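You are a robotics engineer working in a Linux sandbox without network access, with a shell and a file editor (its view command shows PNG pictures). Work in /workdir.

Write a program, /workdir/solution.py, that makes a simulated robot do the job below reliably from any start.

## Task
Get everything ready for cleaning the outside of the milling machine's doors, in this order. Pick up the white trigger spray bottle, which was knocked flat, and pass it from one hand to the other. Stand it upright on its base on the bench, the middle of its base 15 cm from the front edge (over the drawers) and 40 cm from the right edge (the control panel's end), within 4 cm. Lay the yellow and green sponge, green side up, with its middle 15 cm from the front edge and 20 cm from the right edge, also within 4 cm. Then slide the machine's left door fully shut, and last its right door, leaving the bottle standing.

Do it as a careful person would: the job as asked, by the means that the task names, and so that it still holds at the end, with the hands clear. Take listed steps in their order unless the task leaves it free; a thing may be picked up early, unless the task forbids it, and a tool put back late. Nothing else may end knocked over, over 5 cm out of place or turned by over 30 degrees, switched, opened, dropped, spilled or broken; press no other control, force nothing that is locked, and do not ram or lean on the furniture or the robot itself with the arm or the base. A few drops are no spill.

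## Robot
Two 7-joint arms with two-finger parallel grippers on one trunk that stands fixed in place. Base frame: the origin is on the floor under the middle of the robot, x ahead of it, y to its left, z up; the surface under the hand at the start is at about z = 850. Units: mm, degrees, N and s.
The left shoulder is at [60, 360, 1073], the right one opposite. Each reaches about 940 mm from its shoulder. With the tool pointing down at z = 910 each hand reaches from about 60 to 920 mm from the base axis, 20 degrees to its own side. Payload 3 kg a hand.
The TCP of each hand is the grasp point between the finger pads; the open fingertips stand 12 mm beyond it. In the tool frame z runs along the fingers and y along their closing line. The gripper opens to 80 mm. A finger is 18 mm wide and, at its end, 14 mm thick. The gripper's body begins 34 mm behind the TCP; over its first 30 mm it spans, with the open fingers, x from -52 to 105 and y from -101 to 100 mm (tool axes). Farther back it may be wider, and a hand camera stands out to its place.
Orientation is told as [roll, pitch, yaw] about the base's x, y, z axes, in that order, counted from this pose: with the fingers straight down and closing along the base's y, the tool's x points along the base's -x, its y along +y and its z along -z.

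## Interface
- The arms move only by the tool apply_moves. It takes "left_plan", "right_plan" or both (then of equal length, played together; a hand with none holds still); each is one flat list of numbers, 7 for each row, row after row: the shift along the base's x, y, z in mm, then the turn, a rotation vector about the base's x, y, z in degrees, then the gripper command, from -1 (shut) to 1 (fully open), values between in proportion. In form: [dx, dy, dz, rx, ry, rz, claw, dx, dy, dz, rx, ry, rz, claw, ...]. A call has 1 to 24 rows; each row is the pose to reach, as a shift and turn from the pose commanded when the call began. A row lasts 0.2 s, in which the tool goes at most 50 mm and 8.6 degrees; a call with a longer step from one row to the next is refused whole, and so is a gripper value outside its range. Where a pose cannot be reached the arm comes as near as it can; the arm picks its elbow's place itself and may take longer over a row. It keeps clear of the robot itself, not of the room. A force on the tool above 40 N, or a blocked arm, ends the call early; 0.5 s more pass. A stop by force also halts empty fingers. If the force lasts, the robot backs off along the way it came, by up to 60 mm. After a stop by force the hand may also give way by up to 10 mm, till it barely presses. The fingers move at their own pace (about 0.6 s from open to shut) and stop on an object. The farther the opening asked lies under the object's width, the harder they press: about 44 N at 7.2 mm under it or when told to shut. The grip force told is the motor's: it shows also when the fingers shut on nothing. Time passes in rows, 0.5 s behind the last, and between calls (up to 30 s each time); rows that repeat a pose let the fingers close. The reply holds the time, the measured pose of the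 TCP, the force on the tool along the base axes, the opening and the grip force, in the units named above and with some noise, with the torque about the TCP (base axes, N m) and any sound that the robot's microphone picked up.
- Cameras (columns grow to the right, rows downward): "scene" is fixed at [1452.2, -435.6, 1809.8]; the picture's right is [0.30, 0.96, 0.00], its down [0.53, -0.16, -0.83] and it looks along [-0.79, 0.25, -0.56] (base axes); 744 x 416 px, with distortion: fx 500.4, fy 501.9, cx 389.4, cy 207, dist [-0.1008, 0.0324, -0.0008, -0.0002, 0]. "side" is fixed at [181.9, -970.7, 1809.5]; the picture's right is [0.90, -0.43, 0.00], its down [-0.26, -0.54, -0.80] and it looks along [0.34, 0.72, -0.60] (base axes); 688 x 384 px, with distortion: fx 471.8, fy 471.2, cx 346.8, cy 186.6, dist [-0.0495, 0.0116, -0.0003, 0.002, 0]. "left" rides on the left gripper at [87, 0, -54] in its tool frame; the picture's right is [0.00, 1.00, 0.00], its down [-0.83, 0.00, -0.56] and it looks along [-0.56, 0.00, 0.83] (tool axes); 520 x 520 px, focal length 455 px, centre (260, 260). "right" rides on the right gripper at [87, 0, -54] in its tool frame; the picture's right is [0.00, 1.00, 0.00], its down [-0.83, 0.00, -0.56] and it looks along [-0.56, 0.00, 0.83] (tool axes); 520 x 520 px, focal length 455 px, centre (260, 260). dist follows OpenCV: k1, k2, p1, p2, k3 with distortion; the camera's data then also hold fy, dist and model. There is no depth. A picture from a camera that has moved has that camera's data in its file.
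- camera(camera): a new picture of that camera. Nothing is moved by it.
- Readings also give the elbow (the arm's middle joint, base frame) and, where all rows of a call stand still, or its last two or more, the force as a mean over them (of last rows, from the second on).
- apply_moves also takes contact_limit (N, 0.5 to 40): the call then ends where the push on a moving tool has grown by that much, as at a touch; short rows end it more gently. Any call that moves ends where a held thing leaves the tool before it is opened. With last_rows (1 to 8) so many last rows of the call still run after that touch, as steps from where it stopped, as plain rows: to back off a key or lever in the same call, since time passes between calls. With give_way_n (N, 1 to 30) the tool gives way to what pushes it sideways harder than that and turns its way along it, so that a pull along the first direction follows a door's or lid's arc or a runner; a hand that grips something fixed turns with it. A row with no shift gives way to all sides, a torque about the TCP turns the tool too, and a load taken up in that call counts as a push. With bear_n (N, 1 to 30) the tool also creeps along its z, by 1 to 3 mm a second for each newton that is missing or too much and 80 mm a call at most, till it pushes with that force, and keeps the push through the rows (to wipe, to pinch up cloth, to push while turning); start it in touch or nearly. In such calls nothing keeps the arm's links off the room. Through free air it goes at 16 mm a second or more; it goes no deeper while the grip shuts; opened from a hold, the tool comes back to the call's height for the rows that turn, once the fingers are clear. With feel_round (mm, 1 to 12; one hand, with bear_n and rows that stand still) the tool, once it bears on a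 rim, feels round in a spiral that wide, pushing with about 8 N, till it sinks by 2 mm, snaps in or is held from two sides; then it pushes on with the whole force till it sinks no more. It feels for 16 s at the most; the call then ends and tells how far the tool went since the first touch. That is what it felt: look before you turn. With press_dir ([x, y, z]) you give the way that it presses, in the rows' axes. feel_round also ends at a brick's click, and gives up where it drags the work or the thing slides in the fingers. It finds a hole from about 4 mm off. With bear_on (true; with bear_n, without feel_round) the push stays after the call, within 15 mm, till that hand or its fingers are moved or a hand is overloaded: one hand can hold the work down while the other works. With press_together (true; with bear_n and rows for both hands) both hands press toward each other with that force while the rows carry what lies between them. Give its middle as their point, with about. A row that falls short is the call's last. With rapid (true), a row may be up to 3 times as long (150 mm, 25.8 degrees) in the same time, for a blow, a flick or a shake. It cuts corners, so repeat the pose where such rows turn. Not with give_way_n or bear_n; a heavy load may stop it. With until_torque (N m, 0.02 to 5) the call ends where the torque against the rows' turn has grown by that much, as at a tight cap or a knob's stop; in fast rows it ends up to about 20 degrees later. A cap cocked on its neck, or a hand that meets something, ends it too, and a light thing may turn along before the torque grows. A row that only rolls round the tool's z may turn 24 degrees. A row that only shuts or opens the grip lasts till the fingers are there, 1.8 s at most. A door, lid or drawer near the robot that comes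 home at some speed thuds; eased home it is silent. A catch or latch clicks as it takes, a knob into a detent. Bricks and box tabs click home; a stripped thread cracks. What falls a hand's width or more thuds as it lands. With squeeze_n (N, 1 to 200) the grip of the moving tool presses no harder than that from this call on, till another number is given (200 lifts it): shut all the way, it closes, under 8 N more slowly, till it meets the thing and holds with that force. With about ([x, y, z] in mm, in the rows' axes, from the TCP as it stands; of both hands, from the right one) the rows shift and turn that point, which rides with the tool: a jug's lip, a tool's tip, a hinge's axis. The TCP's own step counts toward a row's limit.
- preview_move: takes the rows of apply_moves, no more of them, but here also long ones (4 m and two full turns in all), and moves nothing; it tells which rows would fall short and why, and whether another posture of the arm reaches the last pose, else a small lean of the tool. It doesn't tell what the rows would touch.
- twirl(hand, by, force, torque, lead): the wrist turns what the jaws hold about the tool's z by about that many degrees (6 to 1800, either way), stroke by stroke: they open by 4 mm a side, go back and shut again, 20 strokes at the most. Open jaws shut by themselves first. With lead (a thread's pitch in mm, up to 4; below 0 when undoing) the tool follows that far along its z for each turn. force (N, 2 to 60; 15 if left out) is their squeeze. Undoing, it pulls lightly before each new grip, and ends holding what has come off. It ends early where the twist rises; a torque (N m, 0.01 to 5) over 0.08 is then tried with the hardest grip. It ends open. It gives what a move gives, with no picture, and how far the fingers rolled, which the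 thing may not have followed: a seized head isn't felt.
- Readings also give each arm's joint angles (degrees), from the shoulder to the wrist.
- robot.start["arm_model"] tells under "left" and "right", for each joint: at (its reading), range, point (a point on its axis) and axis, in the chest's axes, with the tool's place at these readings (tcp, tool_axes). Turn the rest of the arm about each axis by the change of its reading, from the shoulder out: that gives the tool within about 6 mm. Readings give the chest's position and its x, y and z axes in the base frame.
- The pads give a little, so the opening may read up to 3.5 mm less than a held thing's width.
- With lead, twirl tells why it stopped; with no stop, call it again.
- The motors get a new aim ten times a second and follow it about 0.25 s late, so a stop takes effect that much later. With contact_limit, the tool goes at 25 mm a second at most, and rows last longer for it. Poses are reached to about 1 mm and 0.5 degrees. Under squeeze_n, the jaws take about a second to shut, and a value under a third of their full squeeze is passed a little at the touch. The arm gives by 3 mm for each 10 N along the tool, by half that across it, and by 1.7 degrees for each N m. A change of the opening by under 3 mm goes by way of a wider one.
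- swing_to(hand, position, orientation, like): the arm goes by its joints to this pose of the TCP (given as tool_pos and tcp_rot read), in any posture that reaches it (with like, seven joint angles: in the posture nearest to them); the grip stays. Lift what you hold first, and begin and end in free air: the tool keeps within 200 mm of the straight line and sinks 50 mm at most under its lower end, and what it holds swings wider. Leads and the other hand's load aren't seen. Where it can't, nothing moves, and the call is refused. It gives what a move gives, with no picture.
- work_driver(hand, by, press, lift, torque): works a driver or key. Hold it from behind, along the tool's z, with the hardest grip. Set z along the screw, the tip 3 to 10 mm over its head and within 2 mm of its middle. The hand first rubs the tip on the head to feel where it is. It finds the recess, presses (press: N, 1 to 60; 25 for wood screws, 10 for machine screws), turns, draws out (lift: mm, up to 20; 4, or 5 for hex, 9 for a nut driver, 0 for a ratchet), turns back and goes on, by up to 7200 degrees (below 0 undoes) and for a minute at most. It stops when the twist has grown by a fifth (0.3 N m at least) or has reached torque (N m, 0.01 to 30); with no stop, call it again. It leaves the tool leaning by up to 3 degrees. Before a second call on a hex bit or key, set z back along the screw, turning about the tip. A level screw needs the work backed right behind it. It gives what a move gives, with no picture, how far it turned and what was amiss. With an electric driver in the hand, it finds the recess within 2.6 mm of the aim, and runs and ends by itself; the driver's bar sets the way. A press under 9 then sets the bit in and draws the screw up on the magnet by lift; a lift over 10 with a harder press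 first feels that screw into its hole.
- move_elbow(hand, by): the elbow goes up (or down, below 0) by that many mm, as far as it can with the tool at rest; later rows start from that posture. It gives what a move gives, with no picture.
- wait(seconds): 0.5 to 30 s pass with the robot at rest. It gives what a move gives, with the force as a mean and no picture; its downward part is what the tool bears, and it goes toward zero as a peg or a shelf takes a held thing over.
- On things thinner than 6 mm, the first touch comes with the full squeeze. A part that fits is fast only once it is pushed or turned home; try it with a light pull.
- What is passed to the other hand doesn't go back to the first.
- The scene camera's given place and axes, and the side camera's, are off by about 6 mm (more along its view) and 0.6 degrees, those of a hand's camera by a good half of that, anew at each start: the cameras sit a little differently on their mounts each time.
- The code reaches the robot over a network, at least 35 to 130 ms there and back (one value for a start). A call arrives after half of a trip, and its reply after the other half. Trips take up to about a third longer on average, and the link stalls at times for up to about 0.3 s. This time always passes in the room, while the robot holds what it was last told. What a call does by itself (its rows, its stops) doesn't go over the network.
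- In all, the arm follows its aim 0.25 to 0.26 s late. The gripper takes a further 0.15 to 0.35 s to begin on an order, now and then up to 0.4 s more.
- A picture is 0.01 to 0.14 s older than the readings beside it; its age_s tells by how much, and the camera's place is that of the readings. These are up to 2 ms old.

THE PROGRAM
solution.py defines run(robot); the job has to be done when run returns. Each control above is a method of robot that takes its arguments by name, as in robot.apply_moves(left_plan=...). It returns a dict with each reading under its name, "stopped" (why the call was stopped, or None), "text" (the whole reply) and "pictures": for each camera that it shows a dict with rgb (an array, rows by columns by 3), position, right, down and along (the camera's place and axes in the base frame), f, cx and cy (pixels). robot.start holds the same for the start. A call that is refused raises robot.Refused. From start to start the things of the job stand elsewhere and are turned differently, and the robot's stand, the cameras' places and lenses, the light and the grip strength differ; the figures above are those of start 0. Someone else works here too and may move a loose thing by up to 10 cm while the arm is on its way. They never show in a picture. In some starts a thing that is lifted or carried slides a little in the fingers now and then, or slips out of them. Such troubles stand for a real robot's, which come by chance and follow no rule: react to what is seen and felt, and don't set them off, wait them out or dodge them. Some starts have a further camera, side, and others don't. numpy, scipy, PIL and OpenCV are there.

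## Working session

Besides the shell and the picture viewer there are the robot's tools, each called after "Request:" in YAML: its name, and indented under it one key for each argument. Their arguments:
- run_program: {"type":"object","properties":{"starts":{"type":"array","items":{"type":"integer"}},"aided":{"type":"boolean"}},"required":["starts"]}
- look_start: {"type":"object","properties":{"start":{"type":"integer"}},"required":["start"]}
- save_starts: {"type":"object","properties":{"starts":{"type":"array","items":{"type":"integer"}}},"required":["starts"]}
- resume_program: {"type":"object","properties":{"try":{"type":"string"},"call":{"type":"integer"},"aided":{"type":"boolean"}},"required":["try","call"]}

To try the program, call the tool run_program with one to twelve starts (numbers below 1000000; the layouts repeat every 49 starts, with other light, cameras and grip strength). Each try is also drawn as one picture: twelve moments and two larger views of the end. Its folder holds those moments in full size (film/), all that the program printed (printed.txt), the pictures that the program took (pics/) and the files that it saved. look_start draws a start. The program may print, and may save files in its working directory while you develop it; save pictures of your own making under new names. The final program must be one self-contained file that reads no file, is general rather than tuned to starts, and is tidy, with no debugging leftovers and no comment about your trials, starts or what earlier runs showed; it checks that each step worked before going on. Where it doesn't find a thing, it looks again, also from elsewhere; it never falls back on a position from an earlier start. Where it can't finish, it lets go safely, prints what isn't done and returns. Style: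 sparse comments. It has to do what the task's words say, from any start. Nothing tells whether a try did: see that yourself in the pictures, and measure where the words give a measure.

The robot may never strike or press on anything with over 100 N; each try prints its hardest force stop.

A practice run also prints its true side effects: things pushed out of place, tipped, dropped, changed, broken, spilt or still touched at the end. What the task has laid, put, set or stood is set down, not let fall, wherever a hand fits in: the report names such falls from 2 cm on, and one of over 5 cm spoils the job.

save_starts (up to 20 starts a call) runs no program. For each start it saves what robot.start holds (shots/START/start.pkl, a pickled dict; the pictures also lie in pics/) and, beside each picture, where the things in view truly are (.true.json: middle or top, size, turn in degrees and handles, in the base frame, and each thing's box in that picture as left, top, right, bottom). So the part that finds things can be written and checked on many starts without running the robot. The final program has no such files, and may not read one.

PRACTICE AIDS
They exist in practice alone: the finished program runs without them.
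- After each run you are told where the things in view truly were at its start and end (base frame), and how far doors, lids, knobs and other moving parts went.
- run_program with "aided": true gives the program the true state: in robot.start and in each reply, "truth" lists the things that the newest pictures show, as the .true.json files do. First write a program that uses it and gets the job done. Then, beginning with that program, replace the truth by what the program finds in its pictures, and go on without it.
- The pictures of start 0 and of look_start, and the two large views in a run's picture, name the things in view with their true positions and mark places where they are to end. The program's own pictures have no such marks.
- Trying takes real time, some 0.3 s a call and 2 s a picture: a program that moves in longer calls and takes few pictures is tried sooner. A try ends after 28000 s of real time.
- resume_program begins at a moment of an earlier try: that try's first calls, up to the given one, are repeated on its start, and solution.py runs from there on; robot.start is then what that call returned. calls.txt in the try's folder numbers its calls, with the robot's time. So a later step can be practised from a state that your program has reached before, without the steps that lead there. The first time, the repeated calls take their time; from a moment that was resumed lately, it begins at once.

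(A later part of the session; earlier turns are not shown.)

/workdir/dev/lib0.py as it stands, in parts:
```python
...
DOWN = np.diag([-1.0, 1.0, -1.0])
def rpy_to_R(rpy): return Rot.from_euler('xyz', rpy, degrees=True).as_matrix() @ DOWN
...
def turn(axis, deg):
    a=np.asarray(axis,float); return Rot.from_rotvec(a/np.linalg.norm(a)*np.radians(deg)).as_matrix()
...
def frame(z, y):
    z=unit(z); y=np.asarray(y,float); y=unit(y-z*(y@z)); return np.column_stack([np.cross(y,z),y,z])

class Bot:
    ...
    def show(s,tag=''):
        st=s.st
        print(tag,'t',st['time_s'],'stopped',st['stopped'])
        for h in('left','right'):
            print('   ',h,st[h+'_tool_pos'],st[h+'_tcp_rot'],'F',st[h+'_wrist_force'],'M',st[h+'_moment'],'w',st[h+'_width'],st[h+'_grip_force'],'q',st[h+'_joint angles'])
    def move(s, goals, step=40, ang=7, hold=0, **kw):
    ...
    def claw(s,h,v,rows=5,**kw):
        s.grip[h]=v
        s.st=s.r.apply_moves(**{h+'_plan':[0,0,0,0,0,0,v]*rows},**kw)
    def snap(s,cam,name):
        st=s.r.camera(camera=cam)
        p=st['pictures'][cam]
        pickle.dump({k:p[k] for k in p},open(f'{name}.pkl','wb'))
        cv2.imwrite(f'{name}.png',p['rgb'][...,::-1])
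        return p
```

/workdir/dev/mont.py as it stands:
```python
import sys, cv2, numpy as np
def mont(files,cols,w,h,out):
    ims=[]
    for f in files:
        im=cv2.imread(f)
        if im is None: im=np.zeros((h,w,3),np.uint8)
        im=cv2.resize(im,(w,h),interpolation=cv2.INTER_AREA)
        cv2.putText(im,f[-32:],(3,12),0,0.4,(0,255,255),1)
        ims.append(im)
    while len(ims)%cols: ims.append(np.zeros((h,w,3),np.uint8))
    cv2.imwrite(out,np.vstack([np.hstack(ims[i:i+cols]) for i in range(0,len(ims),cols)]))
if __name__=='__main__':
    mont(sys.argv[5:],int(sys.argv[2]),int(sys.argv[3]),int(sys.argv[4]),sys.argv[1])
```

View /workdir/dev/m1.png

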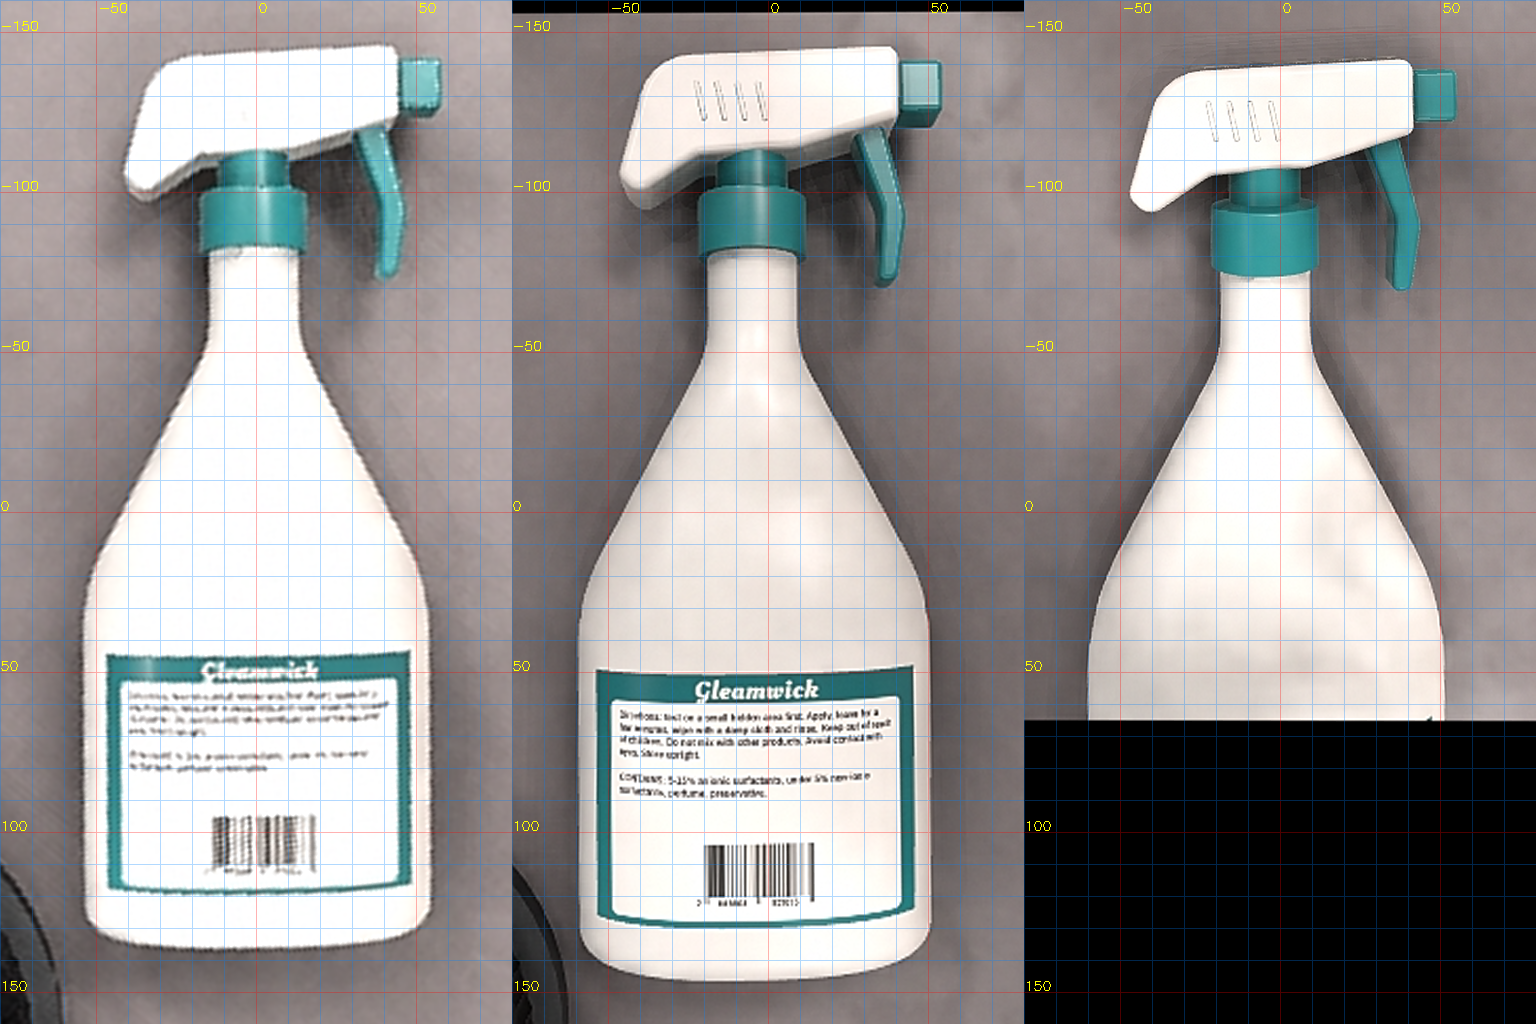

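View /workdir/dev/m2.png

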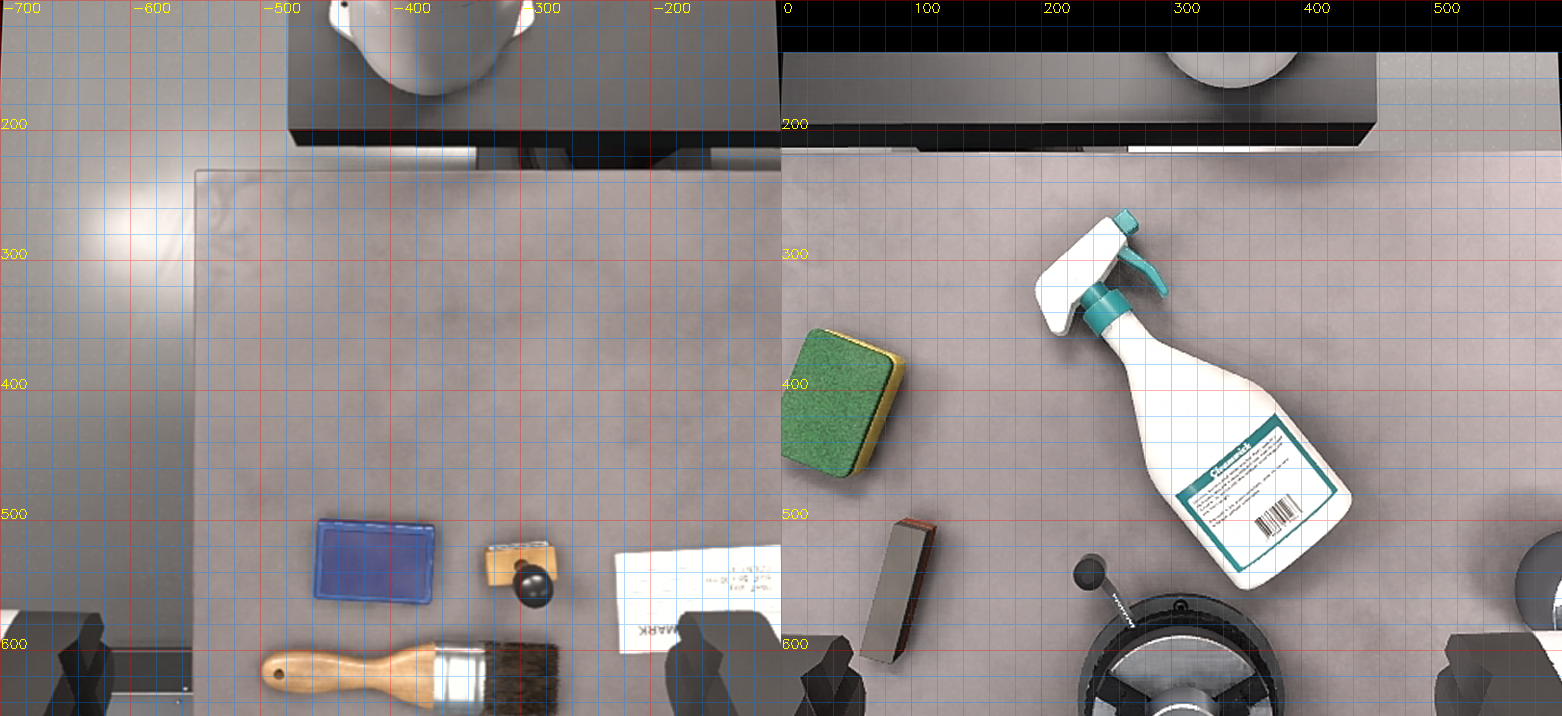

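```bash
cd /workdir; cat > dev/e2.py <<'E'
def bot(st):
    for t in st['truth']:
        if t['name']=='spray bottle': return t
def run(robot):
    b=Bot(robot)
    a=np.radians(39); ax=np.array([np.cos(a),np.sin(a),0]); u=np.array([-np.sin(a),np.cos(a),0])
    neck=np.array([413,311,877.])-56*ax-2*u
    Rg=rpy_to_R([0,0,-141])
    b.grip['left']=0.5
    b.move({'left':([450,280,1150],rpy_to_R([0,0,-70])),'right':([450,-250,1250],rpy_to_R([0,0,0]))}); b.show('a')
    b.move({'left':(neck+[0,0,100],Rg)}); b.show('b')
    b.snap('left','b_l')
    # right camera looks sideways at the left hand
    b.move({'right':([480,-60,1020],frame([-0.1,0.75,-0.65],[-1,0,0]))}); b.show('c')
    b.snap('right','c_r')
    b.move({'left':(neck+[0,0,2],Rg)},step=15,contact_limit=8); b.show('d')
    b.snap('right','d_r'); b.snap('left','d_l')
    b.claw('left',-1); b.show('e')
    b.snap('right','e_r'); b.snap('left','e_l'); print(bot(b.r.camera(camera='side')))
    b.move({'left':(neck+[0,0,40],Rg)},step=8,hold=3); b.show('f'); print(bot(b.r.camera(camera='side')))
    b.move({'left':(neck+[0,0,120],Rg)},step=15,hold=3); b.show('g'); print(bot(b.r.camera(camera='side')))
    b.snap('right','g_r'); b.snap('left','g_l')
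    b.st=b.r.wait(seconds=3); b.show('h'); print(bot(b.r.camera(camera='side')))
    b.move({'right':([450,-250,1250],rpy_to_R([0,0,0]))})
    Rh=frame([0.3,-1,0],[1,0.3,0]); print(Rh)
    b.move({'left':([420,100,1100],Rh)},step=20,ang=5,hold=3); b.show('i'); print(bot(b.r.camera(camera='side')))
    b.snap('right','i_r'); b.snap('side','i_d'); b.snap('scene','i_s')
E
cat dev/lib0.py dev/e2.py > solution.py
```

```text
(no output)
```

Request:
run_program:
  starts: [0]
  aided: true

```text
start 0: the program ran to its end; ended at 35 s after 27 calls; force stops 0; side effects: spray is still touched; picture: runs/005_start0/film.png
truly, at the start (base frame, mm): spray bottle middle [413.0, 311.0, 877.0], turned -51.0 degrees; loading bench top [535.0, 75.0, 850.0], turned -90.0 degrees; sponge middle [416.0, 57.0, 866.0]; left sliding door middle [969.0, 491.0, 1372.0], slid to 353.0 (shut 0.0, open 353.0); right sliding door middle [969.0, -626.0, 1372.0], slid to 353.0 (shut 0.0, open 353.0)
truly, at the end (base frame, mm): spray bottle middle [419.0, 89.0, 1045.0], turned 19.0 degrees; loading bench top [535.0, 75.0, 850.0], turned -90.0 degrees; sponge middle [416.0, 57.0, 866.0]; left sliding door middle [969.0, 491.0, 1372.0], slid to 353.0 (shut 0.0, open 353.0); right sliding door middle [969.0, -626.0, 1372.0], slid to 353.0 (shut 0.0, open 353.0); spray bottle trigger middle [382.0, 90.0, 1135.0], turned to -0.0 degrees (shut 0.0, open 20.0); oilstone middle [555.0, 100.0, 862.0], turned -15.0 degrees; chuck lever middle [539.0, 251.0, 896.0], turned to 90.2 degrees (shut 0.0, open 100.0); right chuck jaw middle [618.0, 272.0, 911.0], slid to 7.9 (shut 0.0, open 10.0); round aluminium slug middle [640.0, 310.0, 917.0], turned -87.0 degrees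; left chuck jaw middle [618.0, 348.0, 911.0], slid to 7.9 (shut 0.0, open 10.0); round aluminium slug middle [708.0, 4.0, 870.0], turned -90.0 degrees; job card middle [555.0, -160.0, 851.0], turned -87.0 degrees; inspection stamp middle [525.0, -300.0, 885.0], turned -85.0 degrees; rear chuck jaw middle [684.0, 310.0, 911.0], slid to 7.9 (shut 0.0, open 10.0); round aluminium slug middle [708.0, -70.0, 870.0], turned -40.0 degrees
truly, parts that move: left sliding door slides from 0 (shut) to 353 (open) mm: 353 at the start, 353 to 353 on the way, 353 at the end; right sliding door slides from 0 (shut) to 353 (open) mm: 353 at the start, 353 to 353 on the way, 353 at the end; chuck lever turns from 0 (shut) to 100 (open) degrees: 90.2 at the start, 90.2 to 90.2 on the way, 90.2 at the end; right chuck jaw slides from 0 (shut) to 10 (open) mm: 7.9 at the start, 7.9 to 7.9 on the way, 7.9 at the end; left chuck jaw slides from 0 (shut) to 10 (open) mm: 7.9 at the start, 7.9 to 7.9 on the way, 7.9 at the end; spray bottle trigger turns from 0 (shut) to 20 (open) degrees: -0 at the start, -0 to -0 on the way, -0 at the end; rear chuck jaw slides from 0 (shut) to 10 (open) mm: 7.9 at the start, 7.9 to 7.9 on the way, 7.9 at the end; tool drawer slides from 0 (shut) to 380 (open) mm: 0 at the start, 0 to 0 on the way, 0 at the end
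-114.1]
e t 15.8 stopped None
    left [371.6, 274.6, 879.9] [0.2, 0.1, -141.2] F [-0.2, 0.1, 0.2] M [-0.01, 0.02, 0.0] w 29.9 43.9 q [34.1, -16.1, -22.9, 169.8, -14.3, 25.5, -116.1]
    right [478.2, -60.4, 1019.3] [5.4, -49.0, 90.2] F [-0.7, 0.3, 0.3] M [0.0, -0.01, 0.05] w 79.9 0.1 q [43.6, -4.4, -18.9, 138.1, 65.2, 51.0, -114.1]
{'name': 'spray bottle', 'centre': [413.0, 311.0, 877.0], 'size': [111.0, 58.0, 270.0], 'yaw': -51.0, 'tilt': 91, 'foot_top_z': [845.0, 910.0]}
f t 18.1 stopped None
    left [370.4, 273.9, 917.4] [-0.1, 0.0, -140.6] F [-1.5, -0.4, -3.2] M [0.0, 0.02, 0.12] w 29.8 44.4 q [32.8, -24.5, -21.0, 168.8, -15.0, 35.3, -114.6]
    right [478.2, -60.3, 1019.3] [5.4, -49.0, 90.2] F [0.4, 0.0, 0.2] M [-0.03, -0.03, 0.03] w 79.9 0.1 q [43.6, -4.4, -18.9, 138.1, 65.2, 51.0, -114.1]
{'name': 'spray bottle', 'centre': [411.0, 311.0, 905.0], 'size': [111.0, 58.0, 270.0], 'yaw': -50.0, 'tilt': 78, 'foot_top_z': [847.0, 962.0]}
g t 20.6 stopped None
    left [370.8, 274.8, 996.4] [-0.1, -0.3, -141.3] F [0.2, 0.0, -9.4] M [-0.39, 0.51, -0.02] w 29.9 44.1 q [32.5, -37.2, -18.6, 163.7, -13.6, 53.0, -115.4]
    right [478.3, -60.3, 1019.3] [5.4, -49.0, 90.2] F [0.0, -0.3, 0.5] M [0.0, -0.03, 0.04] w 79.9 0.1 q [43.6, -4.4, -18.9, 138.1, 65.2, 51.0, -114.1]
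{'name': 'spray bottle', 'centre': [408.0, 308.0, 970.0], 'size': [111.0, 58.0, 270.0], 'yaw': -51.0, 'tilt': 61, 'foot_top_z': [876.0, 1063.0]}
h t 24.4 stopped None
    left [370.9, 274.8, 996.4] [-0.1, -0.3, -141.2] F [0.0, -0.5, -8.2] M [-0.42, 0.47, 0.01] w 29.9 43.9 q [32.5, -37.2, -18.6, 163.7, -13.6, 53.0, -115.4]
    right [478.3, -60.3, 1019.3] [5.4, -48.9, 90.2] F [-0.5, -0.5, -0.4] M [-0.03, -0.01, -0.02] w 79.9 0.1 q [43.6, -4.4, -18.9, 138.1, 65.2, 51.0, -114.1]
{'name': 'spray bottle', 'centre': [409.0, 308.0, 970.0], 'size': [111.0, 58.0, 270.0], 'yaw': -51.0, 'tilt': 61, 'foot_top_z': [876.0, 1063.0]}
[[ 0.          0.95782629  0.28734789]
 [ 0.          0.28734789 -0.95782629]
 [-1.          0.          0.        ]]
i t 34.9 stopped None
    left [419.3, 99.7, 1100.5] [-169.2, -89.8, 95.9] F [-1.3, 0.8, -8.2] M [0.09, -0.02, 0.02] w 29.8 43.9 q [89.1, -59.8, -64.2, 157.5, 108.0, 19.7, -164.1]
    right [451.5, -250.9, 1251.8] [0.3, -0.3, -0.2] F [0.4, 0.1, -0.1] M [0.02, -0.02, -0.02] w 79.9 0.1 q [7.2, -27.3, 6.3, 119.5, 3.1, 87.3, 12.9]
{'name': 'spray bottle', 'centre': [419.0, 89.0, 1045.0], 'size': [111.0, 58.0, 270.0], 'yaw': 19.0, 'tilt': 9, 'foot_top_z': [906.0, 1184.0]}
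```

```bash
cd /workdir; R=runs/005_start0; head -c 1800 $R/printed.txt; python3 dev/mont.py dev/m1.png 4 480 480 $R/{b_l,c_r,d_r,d_l,e_l,g_r,g_l,i_r}.png; python3 dev/mont.py dev/m2.png 2 744 416 $R/{i_d,i_s}.png
```

```text
a t 2.8 stopped None
    left [449.5, 281.1, 1150.8] [0.1, 0.0, -70.3] F [-0.1, 0.3, 0.9] M [0.0, -0.04, 0.0] w 59.8 0.0 q [19.4, -29.4, -6.7, 135.9, -3.4, 73.3, -55.7]
    right [450.2, -249.4, 1250.8] [0.0, 0.0, 0.0] F [-0.5, 0.3, -0.3] M [-0.01, 0.02, 0.02] w 79.9 0.0 q [6.1, -27.2, 7.3, 119.4, 3.4, 87.6, 12.5]
b t 5.5 stopped None
    left [370.3, 273.5, 975.0] [-0.1, -0.1, -140.9] F [-0.3, 0.3, -0.1] M [-0.01, 0.0, -0.01] w 59.8 0.1 q [32.5, -34.4, -19.0, 165.5, -14.2, 48.5, -114.7]
    right [450.4, -249.4, 1250.7] [0.0, 0.0, 0.0] F [0.8, 0.6, 0.2] M [-0.07, 0.0, -0.02] w 79.9 0.1 q [6.1, -27.1, 7.3, 119.4, 3.3, 87.6, 12.5]
c t 9.2 stopped None
    left [370.3, 273.4, 975.5] [-0.2, -0.1, -140.7] F [-1.1, -0.8, 0.5] M [0.0, -0.01, 0.01] w 59.8 0.1 q [32.4, -34.5, -19.0, 165.4, -14.2, 48.6, -114.6]
    right [478.0, -60.2, 1019.7] [5.2, -49.0, 90.6] F [-0.6, -0.6, 0.6] M [0.0, -0.02, -0.02] w 79.9 0.0 q [43.6, -4.3, -19.0, 138.1, 65.2, 51.1, -114.3]
d t 13.7 stopped None
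    left [371.4, 274.6, 879.8] [0.2, 0.1, -141.2] F [-0.5, 0.0, -0.2] M [-0.02, -0.01, 0.0] w 59.8 0.2 q [34.2, -16.0, -22.9, 169.8, -14.3, 25.5, -116.1]
    right [478.0, -60.3, 1019.4] [5.4, -48.9, 90.2] F [0.5, -0.6, 0.6] M [-0.01, -0.01, -0.01] w 79.9 0.1 q [43.6, -4.4, -18.9, 138.1, 65.2, 51.0, -114.1]
e t 15.8 stopped None
    left [371.6, 274.6, 879.9] [0.2, 0.1, -141.2] F [-0.2, 0.1, 0.2] M [-0.01, 0.02, 0.0] w 29.9 43.9 q [34.1, -16.1, -22.9, 169.8, -14.3, 25.5, -116.1]
    right [478.2, -60.4, 1019.3] [5.4, -49.0, 90.2] F [-0.7, 0.3, 0.3] M [0.0, -0.01, 0.05] w 79.9 0.1 q [43.6, -4.4, -18.9, 138.1, 65.2, 51.0, -114.1]
{'name': 'spray bottle', 'centre': [413.0, 311.0, 877.0], 'size': [111.0, 58.0, 270.0], 'yaw': -51.0, 'tilt': 91, 'foot_top_z': [845.0, 910.0]}
f t 18.1 stopped None
    left
```

View /workdir/dev/m1.png

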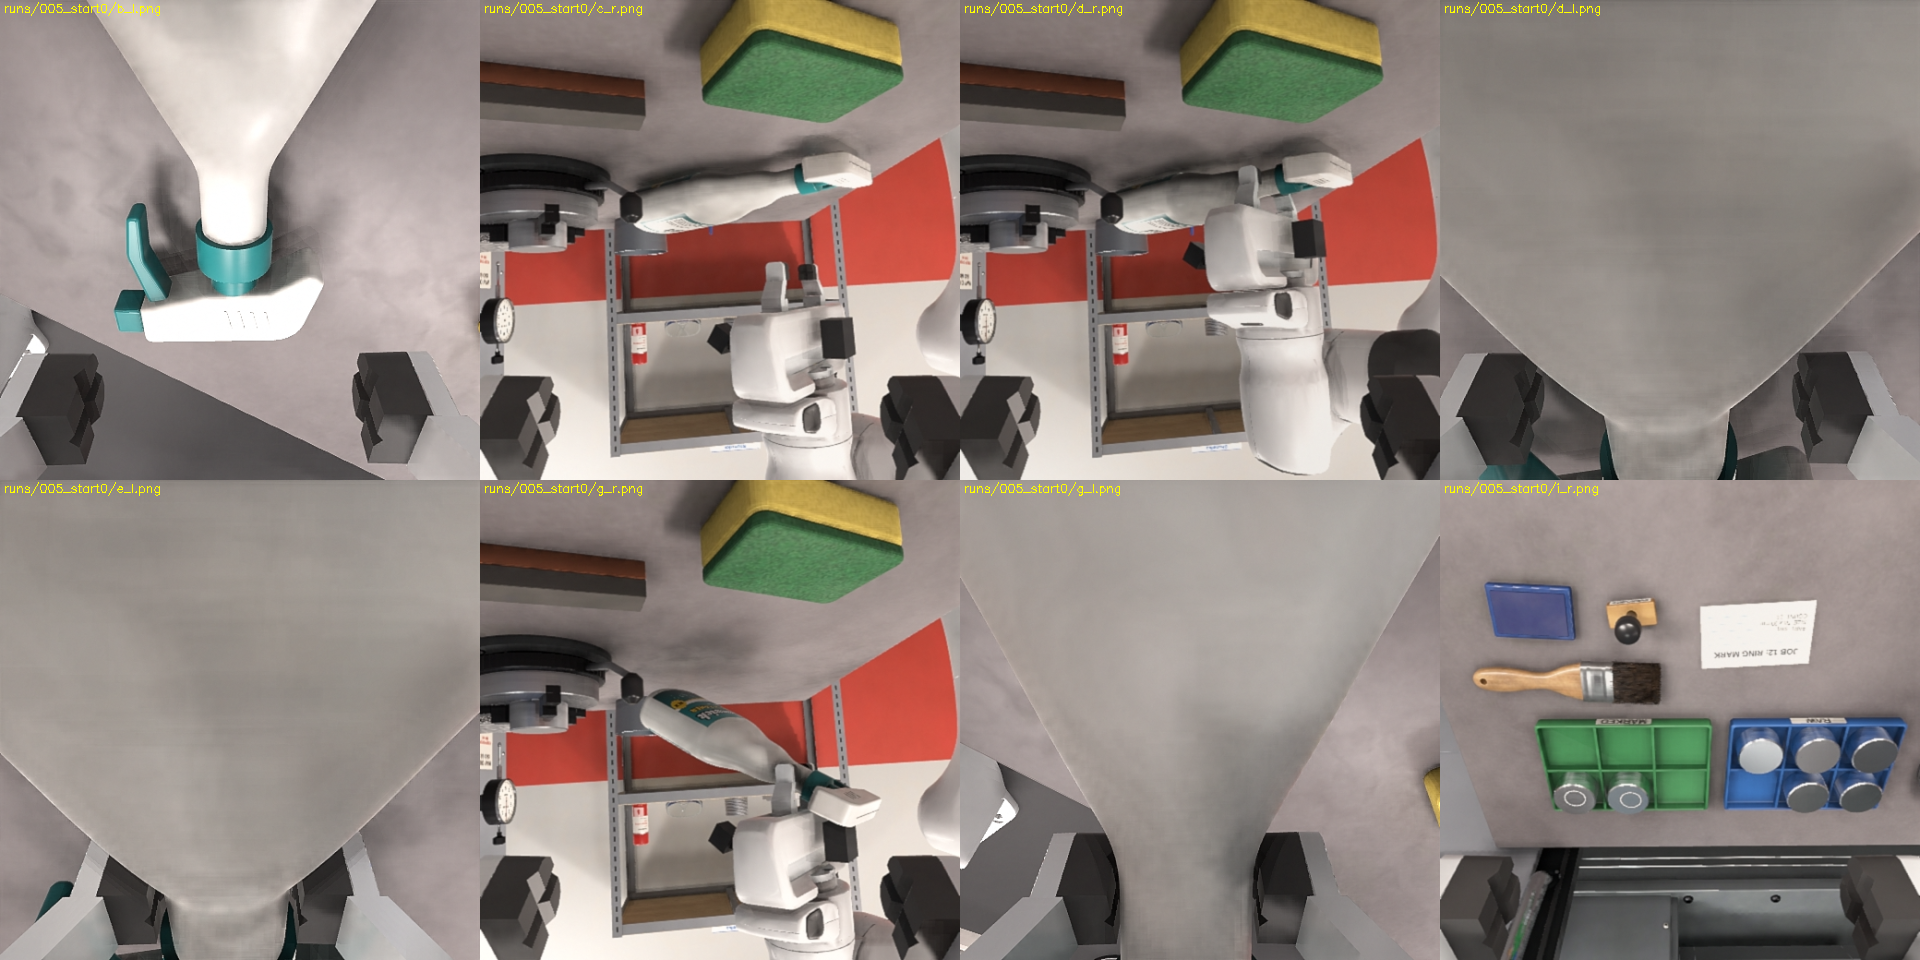

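View /workdir/dev/m2.png

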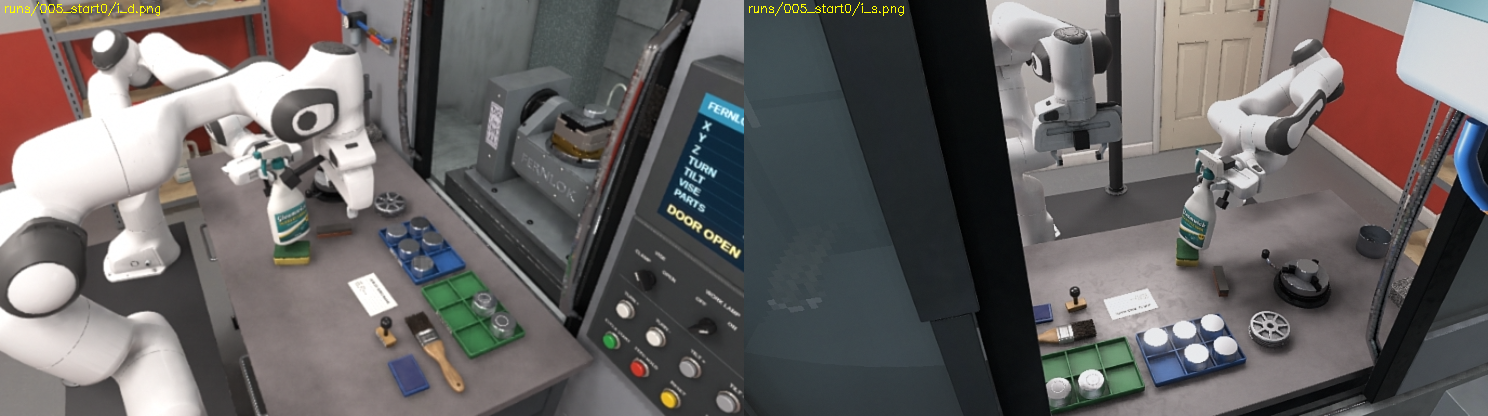

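```bash
cd /workdir; cat > dev/kin.py <<'E'
import numpy as np
from scipy.spatial.transform import Rotation as Rot
def rodr(a,t):
    K=np.array([[0,-a[2],a[1]],[a[2],0,-a[0]],[-a[1],a[0],0]])
    return np.eye(3)+np.sin(t)*K+(1-np.cos(t))*K@K
class Arm:
    def __init__(s,start,h):
        m=start['arm_model'][h]; c=np.array(start['chest position'])
        s.q0=np.array(m['at']); s.ax=np.array(m['axis']); s.ax/=np.linalg.norm(s.ax,axis=1)[:,None]; s.pt=np.array(m['point'])+c
        s.tcp=np.array(m['tcp'])+c; s.R=np.array(m['tool_axes']).T; s.lo,s.hi=np.array(m['range']).T
    def fk(s,q):
        R=np.eye(3); t=np.zeros(3); P=[];A=[]
        for i in range(7):
            a=R@s.ax[i]; p=R@s.pt[i]+t; P.append(p);A.append(a)
            Q=rodr(a,np.radians(q[i]-s.q0[i])); R=Q@R; t=Q@(t-p)+p
        return R@s.tcp+t,R@s.R,np.array(P),np.array(A)
    def ik(s,p,R,q,it=60):
        q=np.array(q,float)
        for k in range(it):
            t,Rt,P,A=s.fk(q)
            e=np.r_[p-t,200*Rot.from_matrix(R@Rt.T).as_rotvec()]
            if np.linalg.norm(e)<0.3: break
            J=np.vstack([np.cross(A,t-P).T,200*A.T])
            w=np.clip(np.minimum(q-s.lo,s.hi-q)/15,0.02,1)
            dq=np.degrees(w*(J.T@np.linalg.solve((J*w)@J.T+100*np.eye(6),e)))
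            q=np.clip(q+dq*min(1,15/max(1e-9,np.abs(dq).max())),s.lo,s.hi)
        return q,np.linalg.norm(e)
E
cat > dev/t.py <<'E'
import sys,pickle; sys.path.insert(0,'dev')
from kin import *; from lib0 import *
np.set_printoptions(precision=0,suppress=True,linewidth=200)
st=pickle.load(open('shots/0/start.pkl','rb'))
L=Arm(st,'left'); Rr=Arm(st,'right')
print(L.fk([89.1, -59.8, -64.2, 157.5, 108.0, 19.7, -164.1])[0], Rr.fk([43.6, -4.4, -18.9, 138.1, 65.2, 51.0, -114.1])[0])
def follow(A,q,way,n=8):
    p0,R0=A.fk(q)[:2]
    for p,R in way:
        rv=Rot.from_matrix(R@R0.T).as_rotvec(); worst=0; mx=0
        for k in range(1,n+1):
            q1,e=A.ik(p0+(np.array(p)-p0)*k/n,Rot.from_rotvec(rv*k/n).as_matrix()@R0,q); worst=max(worst,e); mx=max(mx,np.abs(q1-q).max()); q=q1
        _,_,P,_=A.fk(q)
        print(np.array(p),'q',q,'err %.1f step %.0f'%(worst,mx),'elbow',P[3],'wrist',P[4]); p0,R0=np.array(p,float),R
    return q
def Rn(head,pitch): return turn([0,0,1],head)@turn([0,1,0],-pitch)@DOWN@np.eye(3) if False else turn([0,0,1],head)@turn([0,1,0],-pitch)@DOWN
for ox,oy in((0,0),(0,-50),(50,100),(0,100)):
    o=np.array([ox,oy,0]); print(o)
    way=[([450,280,1150],Rn(-70,0)),([370,274,975]+o,Rn(-141,0)),([370,274,879]+o,Rn(-141,0)),([380,282,960]+o,Rn(-141,15)),([400,298,1030]+o,Rn(-141,45)),([410,300,1080]+o,Rn(-141,75)),([410,250,1090]+o,Rn(-115,85)),([400,100,1090]+o,Rn(-90,90)),([380,-100,1090]+o,Rn(-90,90))]
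    follow(L,L.q0,way)
print(Rn(-90,90))
E
python3 dev/t.py
```

```text
[ 419.   99. 1100.] [ 478.  -60. 1020.]
[0 0 0]
[ 450  280 1150] q [ 19. -29.  -6. 136.  -3.  73. -55.] err 0.0 step 10 elbow [ -15.  396. 1389.] wrist [ 365.  302. 1357.]
[370 274 975] q [  32.  -35.  -19.  166.  -14.   48. -115.] err 0.0 step 8 elbow [ -24.  444. 1377.] wrist [ 291.  313. 1182.]
[370 274 879] q [  34.  -16.  -23.  170.  -14.   26. -116.] err 0.0 step 3 elbow [  66.  394. 1398.] wrist [ 290.  311. 1086.]
[380 282 960] q [  38.  -26.  -30.  159.   -2.   54. -129.] err 0.0 step 4 elbow [  24.  440. 1388.] wrist [ 337.  336. 1174.]
[ 400  298 1030] q [  44.  -14.  -46.  137.   18.   89. -146.] err 0.0 step 5 elbow [  87.  416. 1394.] wrist [ 443.  397. 1228.]
[ 410  300 1080] q [  41.   11.  -53.  120.   36.  125. -159.] err 0.0 step 5 elbow [ 185.  339. 1374.] wrist [ 529.  436. 1213.]
[ 410  250 1090] q [  43.   -5.  -55.  138.   56.  109. -142.] err 0.0 step 3 elbow [ 122.  396. 1392.] wrist [ 445.  454. 1177.]
[ 400  100 1090] q [  49.  -23.  -37.  158.   93.   70. -142.] err 0.0 step 7 elbow [  56.  440. 1390.] wrist [ 345.  307. 1159.]
[ 380 -100 1090] q [  66.   -5.  -23.  143.  124.   61. -148.] err 0.0 step 5 elbow [ 108.  331. 1395.] wrist [ 333.  107. 1165.]
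[  0 -50   0]
[ 450  280 1150] q [ 19. -29.  -6. 136.  -3.  73. -55.] err 0.0 step 10 elbow [ -15.  396. 1389.] wrist [ 365.  302. 1357.]
[370 224 975] q [  36.  -30.  -14.  163.  -10.   47. -110.] err 0.0 step 7 elbow [  -0.  429. 1386.] wrist [ 294.  269. 1182.]
[370 224 879] q [  38.  -13.  -16.  167.   -8.   25. -112.] err 0.0 step 3 elbow [  81.  374. 1399.] wrist [ 293.  267. 1086.]
[380 232 960] q [  41.  -23.  -25.  158.    4.   52. -125.] err 0.0 step 3 elbow [  41.  423. 1393.] wrist [ 338.  290. 1173.]
[ 400  248 1030] q [  44.  -13.  -40.  138.   23.   86. -142.] err 0.0 step 5 elbow [  91.  404. 1395.] wrist [ 442.  351. 1226.]
[ 410  250 1080] q [  42.    8.  -48.  122.   40.  121. -154.] err 0.0 step 5 elbow [ 174.  340. 1378.] wrist [ 525.  393. 1210.]
[ 410  200 1090] q [  42.   -6.  -48.  140.   61.  104. -140.] err 0.0 step 3 elbow [ 117.  391. 1393.] wrist [ 443.  406. 1175.]
[ 400   50 1090] q [  52.  -19.  -31.  155.  102.   69. -143.] err 0.0 step 7 elbow [  73.  413. 1395.] wrist [ 348.  257. 1161.]
[ 380 -150 1090] q [  66.    1.  -18.  136.  129.   60. -148.] err 0.0 step 4 elbow [ 116.  296. 1388.] wrist [ 333.   57. 1164.]
[ 50 100   0]
[ 450  280 1150] q [ 19. -29.  -6. 136.  -3.  73. -55.] err 0.0 step 10 elbow [ -15.  396. 1389.] wrist [ 365.  302. 1357.]
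[420 374 975] q [  26.  -28.  -30.  159.  -19.   47. -129.] err 0.0 step 9 elbow [   0.  435. 1385.] wrist [ 334.  392. 1182.]
[420 374 879] q [  31.  -10.  -36.  163.  -14.   26. -133.] err 0.0 step 3 elbow [  92.  398. 1396.] wrist [ 333.  386. 1086.]
[430 382 960] q [  33.  -18.  -40.  150.   -4.   57. -143.] err 0.0 step 4 elbow [  57.  425. 1393.] wrist [ 386.  414. 1178.]
[ 450  398 1030] q [  35.    3.  -51.  123.   18.   98. -162.] err 0.0 step 6 elbow [ 152.  373. 1386.] wrist [ 500.  474. 1235.]
[ 460  400 1080] q [  22.   26.  -48.  102.   30.  136. -172.] err 0.0 step 5 elbow [ 259.  344. 1332.] wrist [ 590.  521. 1218.]
[ 460  350 1090] q [  27.   17.  -55.  120.   55.  130. -152.] err 0.0 step 3 elbow [ 212.  357. 1362.] wrist [ 506.  548. 1185.]
[ 450  200 1090] q [  41.  -15.  -47.  150.   79.   85. -139.] err 0.0 step 6 elbow [  79.  423. 1393.] wrist [ 392.  407. 1156.]
[ 430    0 1090] q [  57.   -9.  -30.  147.  108.   70. -144.] err 0.0 step 4 elbow [ 106.  365. 1396.] wrist [ 378.  207. 1161.]
[  0 100   0]
[ 450  280 1150] q [ 19. -29.  -6. 136.  -3.  73. -55.] err 0.0 step 10 elbow [ -15.  396. 1389.] wrist [ 365.  302. 1357.]
[370 374 975] q [  23.  -40.  -29.  167.  -24.   52. -126.] err 0.0 step 9 elbow [ -59.  455. 1362.] wrist [ 285.  397. 1182.]
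[370 374 879] q [  26.  -20.  -36.  171.  -26.   27. -126.] err 0.0 step 3 elbow [  41.  424. 1393.] wrist [ 285.  396. 1086.]
[380 382 960] q [  31.  -30.  -40.  158.  -12.   58. -137.] err 0.0 step 4 elbow [   1.  458. 1379.] wrist [ 336.  423. 1177.]
[ 400  398 1030] q [  41.  -11.  -56.  133.   10.   94. -155.] err 0.0 step 5 elbow [  93.  422. 1392.] wrist [ 446.  484. 1233.]
[ 410  400 1080] q [  34.   20.  -58.  113.   27.  133. -174.] err 0.0 step 5 elbow [ 222.  337. 1355.] wrist [ 542.  518. 1218.]
[ 410  350 1090] q [  40.    8.  -68.  129.   49.  125. -152.] err 0.0 step 3 elbow [ 167.  370. 1381.] wrist [ 457.  548. 1185.]
[ 400  200 1090] q [  41.  -29.  -48.  159.   74.   76. -137.] err 0.1 step 8 elbow [  23.  474. 1377.] wrist [ 340.  407. 1154.]
[ 380    0 1090] q [  62.  -18.  -31.  154.  110.   63. -146.] err 0.0 step 5 elbow [  84.  405. 1396.] wrist [ 331.  207. 1163.]
[[-0.  1.  0.]
 [ 0.  0. -1.]
 [-1.  0. -0.]]
```

```bash
cd /workdir; cat > dev/e3.py <<'E'
def bot(st):
    for t in st['truth']:
        if t['name']=='spray bottle': return {k:t[k] for k in('centre','yaw','tilt','foot_top_z')}
def Rn(head,pitch): return turn([0,0,1],head)@turn([0,1,0],-pitch)@DOWN
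def run(robot):
    b=Bot(robot)
    T=lambda: print('   TRUE',bot(b.r.camera(camera='side')))
    a=np.radians(39); ax=np.array([np.cos(a),np.sin(a),0]); u=np.array([-np.sin(a),np.cos(a),0])
    neck=np.array([413,311,877.])-57*ax-2*u
    Rg=Rn(-141,0)
    b.grip['left']=0.4
    b.move({'left':([450,280,1150],Rn(-70,0)),'right':([400,-350,1300],rpy_to_R([0,0,0]))})
    b.move({'left':(neck+[0,0,60],Rg)})
    b.move({'left':(neck+[0,0,1],Rg)},step=15,contact_limit=8); b.show('d')
    b.claw('left',-1); b.show('e')
    for z,ph,back in((928,0,-3),(971,15,0),(1006,30,10),(1031,45,25),(1055,62,40),(1090,80,40)):
        p=neck+ax*back; p[2]=z
        b.move({'left':(p,Rn(-141,ph))},step=15,ang=5); b.show(str(z)); T()
    b.move({'left':([410,250,1092],Rn(-115,88))},step=20,ang=5); b.show('f')
    b.move({'left':([400,100,1092],Rn(-90,98))},step=20,ang=5,hold=4); b.show('g'); T()
    b.move({'left':([380,-100,1092],Rn(-90,90))},step=20,ang=5,hold=4); b.show('h'); T()
    b.st=b.r.wait(seconds=1.5); b.show('h2')
    b.grip['right']=0.3
    b.move({'right':([380,-100,1092+160],Rn(0,0))}); b.show('i'); b.snap('right','i_r'); b.snap('left','i_l')
    print(b.r.preview_move(right_plan=[0,0,-98,0,0,0,0.3])['text'])
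    b.move({'right':([380,-100,1092+62],Rn(0,0))},step=15,contact_limit=6); b.show('j'); b.snap('right','j_r'); b.snap('side','j_d'); b.snap('scene','j_s')
    b.claw('right',-1); b.show('k'); T()
    b.claw('left',0.4); b.show('l'); T()
    b.move({'left':([380,0,1092],Rn(-90,90))},step=20); b.show('m'); b.snap('left','m_l'); b.snap('right','m_r')
    b.move({'right':([380,-150,1092+35],Rn(0,0))},step=15); b.show('n')
    b.move({'right':([380,-150,1092],Rn(0,0))},step=3,contact_limit=4); b.show('o'); T(); print(b.st['text'])
    b.claw('right',0.6); b.show('p'); T()
    b.move({'right':([380,-150,1250],Rn(0,0))},step=20); b.show('q'); T(); b.snap('right','q_r'); b.snap('left','q_l')
E
cat dev/lib0.py dev/e3.py > solution.py
```

```text
(no output)
```

Request:
run_program:
  starts: [0]
  aided: true

```text
start 0: the program ran to its end; ended at 50 s after 46 calls; force stops 0; side effects: none; picture: runs/006_start0/film.png
truly, at the start (base frame, mm): spray bottle middle [413.0, 311.0, 877.0], turned -51.0 degrees; loading bench top [535.0, 75.0, 850.0], turned -90.0 degrees; sponge middle [416.0, 57.0, 866.0]; left sliding door middle [969.0, 491.0, 1372.0], slid to 353.0 (shut 0.0, open 353.0); right sliding door middle [969.0, -626.0, 1372.0], slid to 353.0 (shut 0.0, open 353.0)
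truly, at the end (base frame, mm): spray bottle middle [372.0, -149.0, 985.0], turned 0.0 degrees; loading bench top [535.0, 75.0, 850.0], turned -90.0 degrees; sponge middle [416.0, 57.0, 866.0]; left sliding door middle [969.0, 491.0, 1372.0], slid to 353.0 (shut 0.0, open 353.0); right sliding door middle [969.0, -626.0, 1372.0], slid to 353.0 (shut 0.0, open 353.0); spray bottle trigger middle [335.0, -149.0, 1075.0], turned to -0.0 degrees (shut 0.0, open 20.0); oilstone middle [555.0, 100.0, 862.0], turned -15.0 degrees; job card middle [555.0, -160.0, 851.0], turned -87.0 degrees; chuck lever middle [539.0, 251.0, 896.0], turned to 90.2 degrees (shut 0.0, open 100.0); round aluminium slug middle [708.0, 4.0, 870.0], turned -90.0 degrees; inspection stamp middle [525.0, -300.0, 885.0], turned -85.0 degrees; round aluminium slug middle [708.0, -70.0, 870.0], turned -40.0 degrees; right chuck jaw middle [618.0, 272.0, 911.0], slid to 7.9 (shut 0.0, open 10.0); round aluminium slug middle [708.0, -144.0, 870.0], turned 10.0 degrees; clamp drawer middle [401.0, -210.0, 721.0], slid to 0.0 (shut 0.0, open 380.0); round aluminium slug middle [640.0, 310.0, 917.0], turned -87.0 degrees
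truly, parts that move: left sliding door slides from 0 (shut) to 353 (open) mm: 353 at the start, 353 to 353 on the way, 353 at the end; right sliding door slides from 0 (shut) to 353 (open) mm: 353 at the start, 353 to 353 on the way, 353 at the end; chuck lever turns from 0 (shut) to 100 (open) degrees: 90.2 at the start, 90.2 to 90.2 on the way, 90.2 at the end; right chuck jaw slides from 0 (shut) to 10 (open) mm: 7.9 at the start, 7.9 to 7.9 on the way, 7.9 at the end; left chuck jaw slides from 0 (shut) to 10 (open) mm: 7.9 at the start, 7.9 to 7.9 on the way, 7.9 at the end; spray bottle trigger turns from 0 (shut) to 20 (open) degrees: -0 at the start, -0 to -0 on the way, -0 at the end; rear chuck jaw slides from 0 (shut) to 10 (open) mm: 7.9 at the start, 7.9 to 7.9 on the way, 7.9 at the end; tool drawer slides from 0 (shut) to 380 (open) mm: 0 at the start, 0 to 0 on the way, 0 at the end
3.6, -146.3]
    right [381.0, -149.5, 1126.9] [0.1, -0.1, 0.1] F [0.6, -0.1, -2.3] M [-0.02, -0.04, 0.01] w 24.1 43.9 q [10.3, -33.5, 19.6, 140.9, 11.3, 71.2, 23.1]
o t 45.7 stopped stopped in row 10 (right hand): the force on the tool changed by as much as was asked; the commanded pose now lies on the row's line, as far along as the tool got
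    left [376.6, 1.3, 1090.3] [-121.5, -89.8, 31.5] F [0.3, 0.3, 0.2] M [0.0, 0.01, 0.02] w 56.3 0.1 q [60.5, -18.0, -29.7, 154.7, 110.7, 63.6, -146.3]
    right [379.8, -150.6, 1105.7] [0.3, -0.3, 0.1] F [-1.3, -0.4, 0.5] M [0.05, -0.02, 0.01] w 24.1 43.9 q [10.6, -33.3, 19.9, 143.9, 11.7, 67.8, 22.8]
   TRUE {'centre': [374.0, -150.0, 985.0], 'yaw': 0.0, 'tilt': 1, 'foot_top_z': [850.0, 1121.0]}
time_s: 45.7
left_tool_pos: [376.6, 1.3, 1090.3]
left_tcp_rot: [-121.5, -89.8, 31.5]
left_wrist_force: [0.3, 0.3, 0.2]
left_moment: [0.0, 0.01, 0.02]
left_width: 56.3
left_grip_force: 0.1
left_joint angles: [60.5, -18.0, -29.7, 154.7, 110.7, 63.6, -146.3]
left_elbow: [81.2, 405.5, 1397.0]
right_tool_pos: [379.8, -150.6, 1105.7]
right_tcp_rot: [0.3, -0.3, 0.1]
right_wrist_force: [-1.3, -0.4, 0.5]
right_moment: [0.05, -0.02, 0.01]
right_width: 24.1
right_grip_force: 43.9
right_joint angles: [10.6, -33.3, 19.9, 143.9, 11.7, 67.8, 22.8]
right_elbow: [-52.8, -352.1, 1381.8]
right joints allow a turn about the tool's z of: [140.0, -300.0]
chest position: [-0.1, 0.0, 1073.0]
chest axes: [[1.0, 0.0, 0.0001], [0.0, 1.0, 0.0], [-0.0001, 0.0, 1.0]]
stopped in row 10 (right hand): the force on the tool changed by as much as was asked; the commanded pose now lies on the row's line, as far along as the tool got
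p t 47.9 stopped None
    left [376.6, 1.2, 1090.2] [-119.8, -89.8, 29.9] F [-0.5, 0.0, -0.1] M [0.02, 0.01, 0.02] w 56.3 0.0 q [60.5, -18.0, -29.7, 154.7, 110.7, 63.6, -146.3]
    right [380.0, -151.8, 1105.9] [0.3, -0.3, 0.1] F [0.4, -0.8, 0.4] M [-0.02, 0.0, 0.0] w 64.0 0.1 q [10.5, -33.3, 19.7, 143.9, 11.7, 67.8, 22.7]
   TRUE {'centre': [372.0, -149.0, 985.0], 'yaw': 0.0, 'tilt': 0, 'foot_top_z': [850.0, 1120.0]}
q t 50.1 stopped None
    left [376.7, 1.2, 1090.2] [-118.2, -89.8, 28.2] F [-0.3, 0.2, -0.3] M [0.01, 0.0, -0.03] w 56.3 0.0 q [60.5, -18.0, -29.6, 154.7, 110.8, 63.6, -146.3]
    right [379.3, -148.4, 1250.8] [0.0, 0.2, 0.1] F [-0.3, 0.2, 0.4] M [0.01, -0.02, 0.0] w 64.0 0.1 q [9.7, -32.6, 17.1, 122.2, 9.2, 89.5, 24.0]
   TRUE {'centre': [372.0, -149.0, 985.0], 'yaw': 0.0, 'tilt': 0, 'foot_top_z': [850.0, 1120.0]}
```

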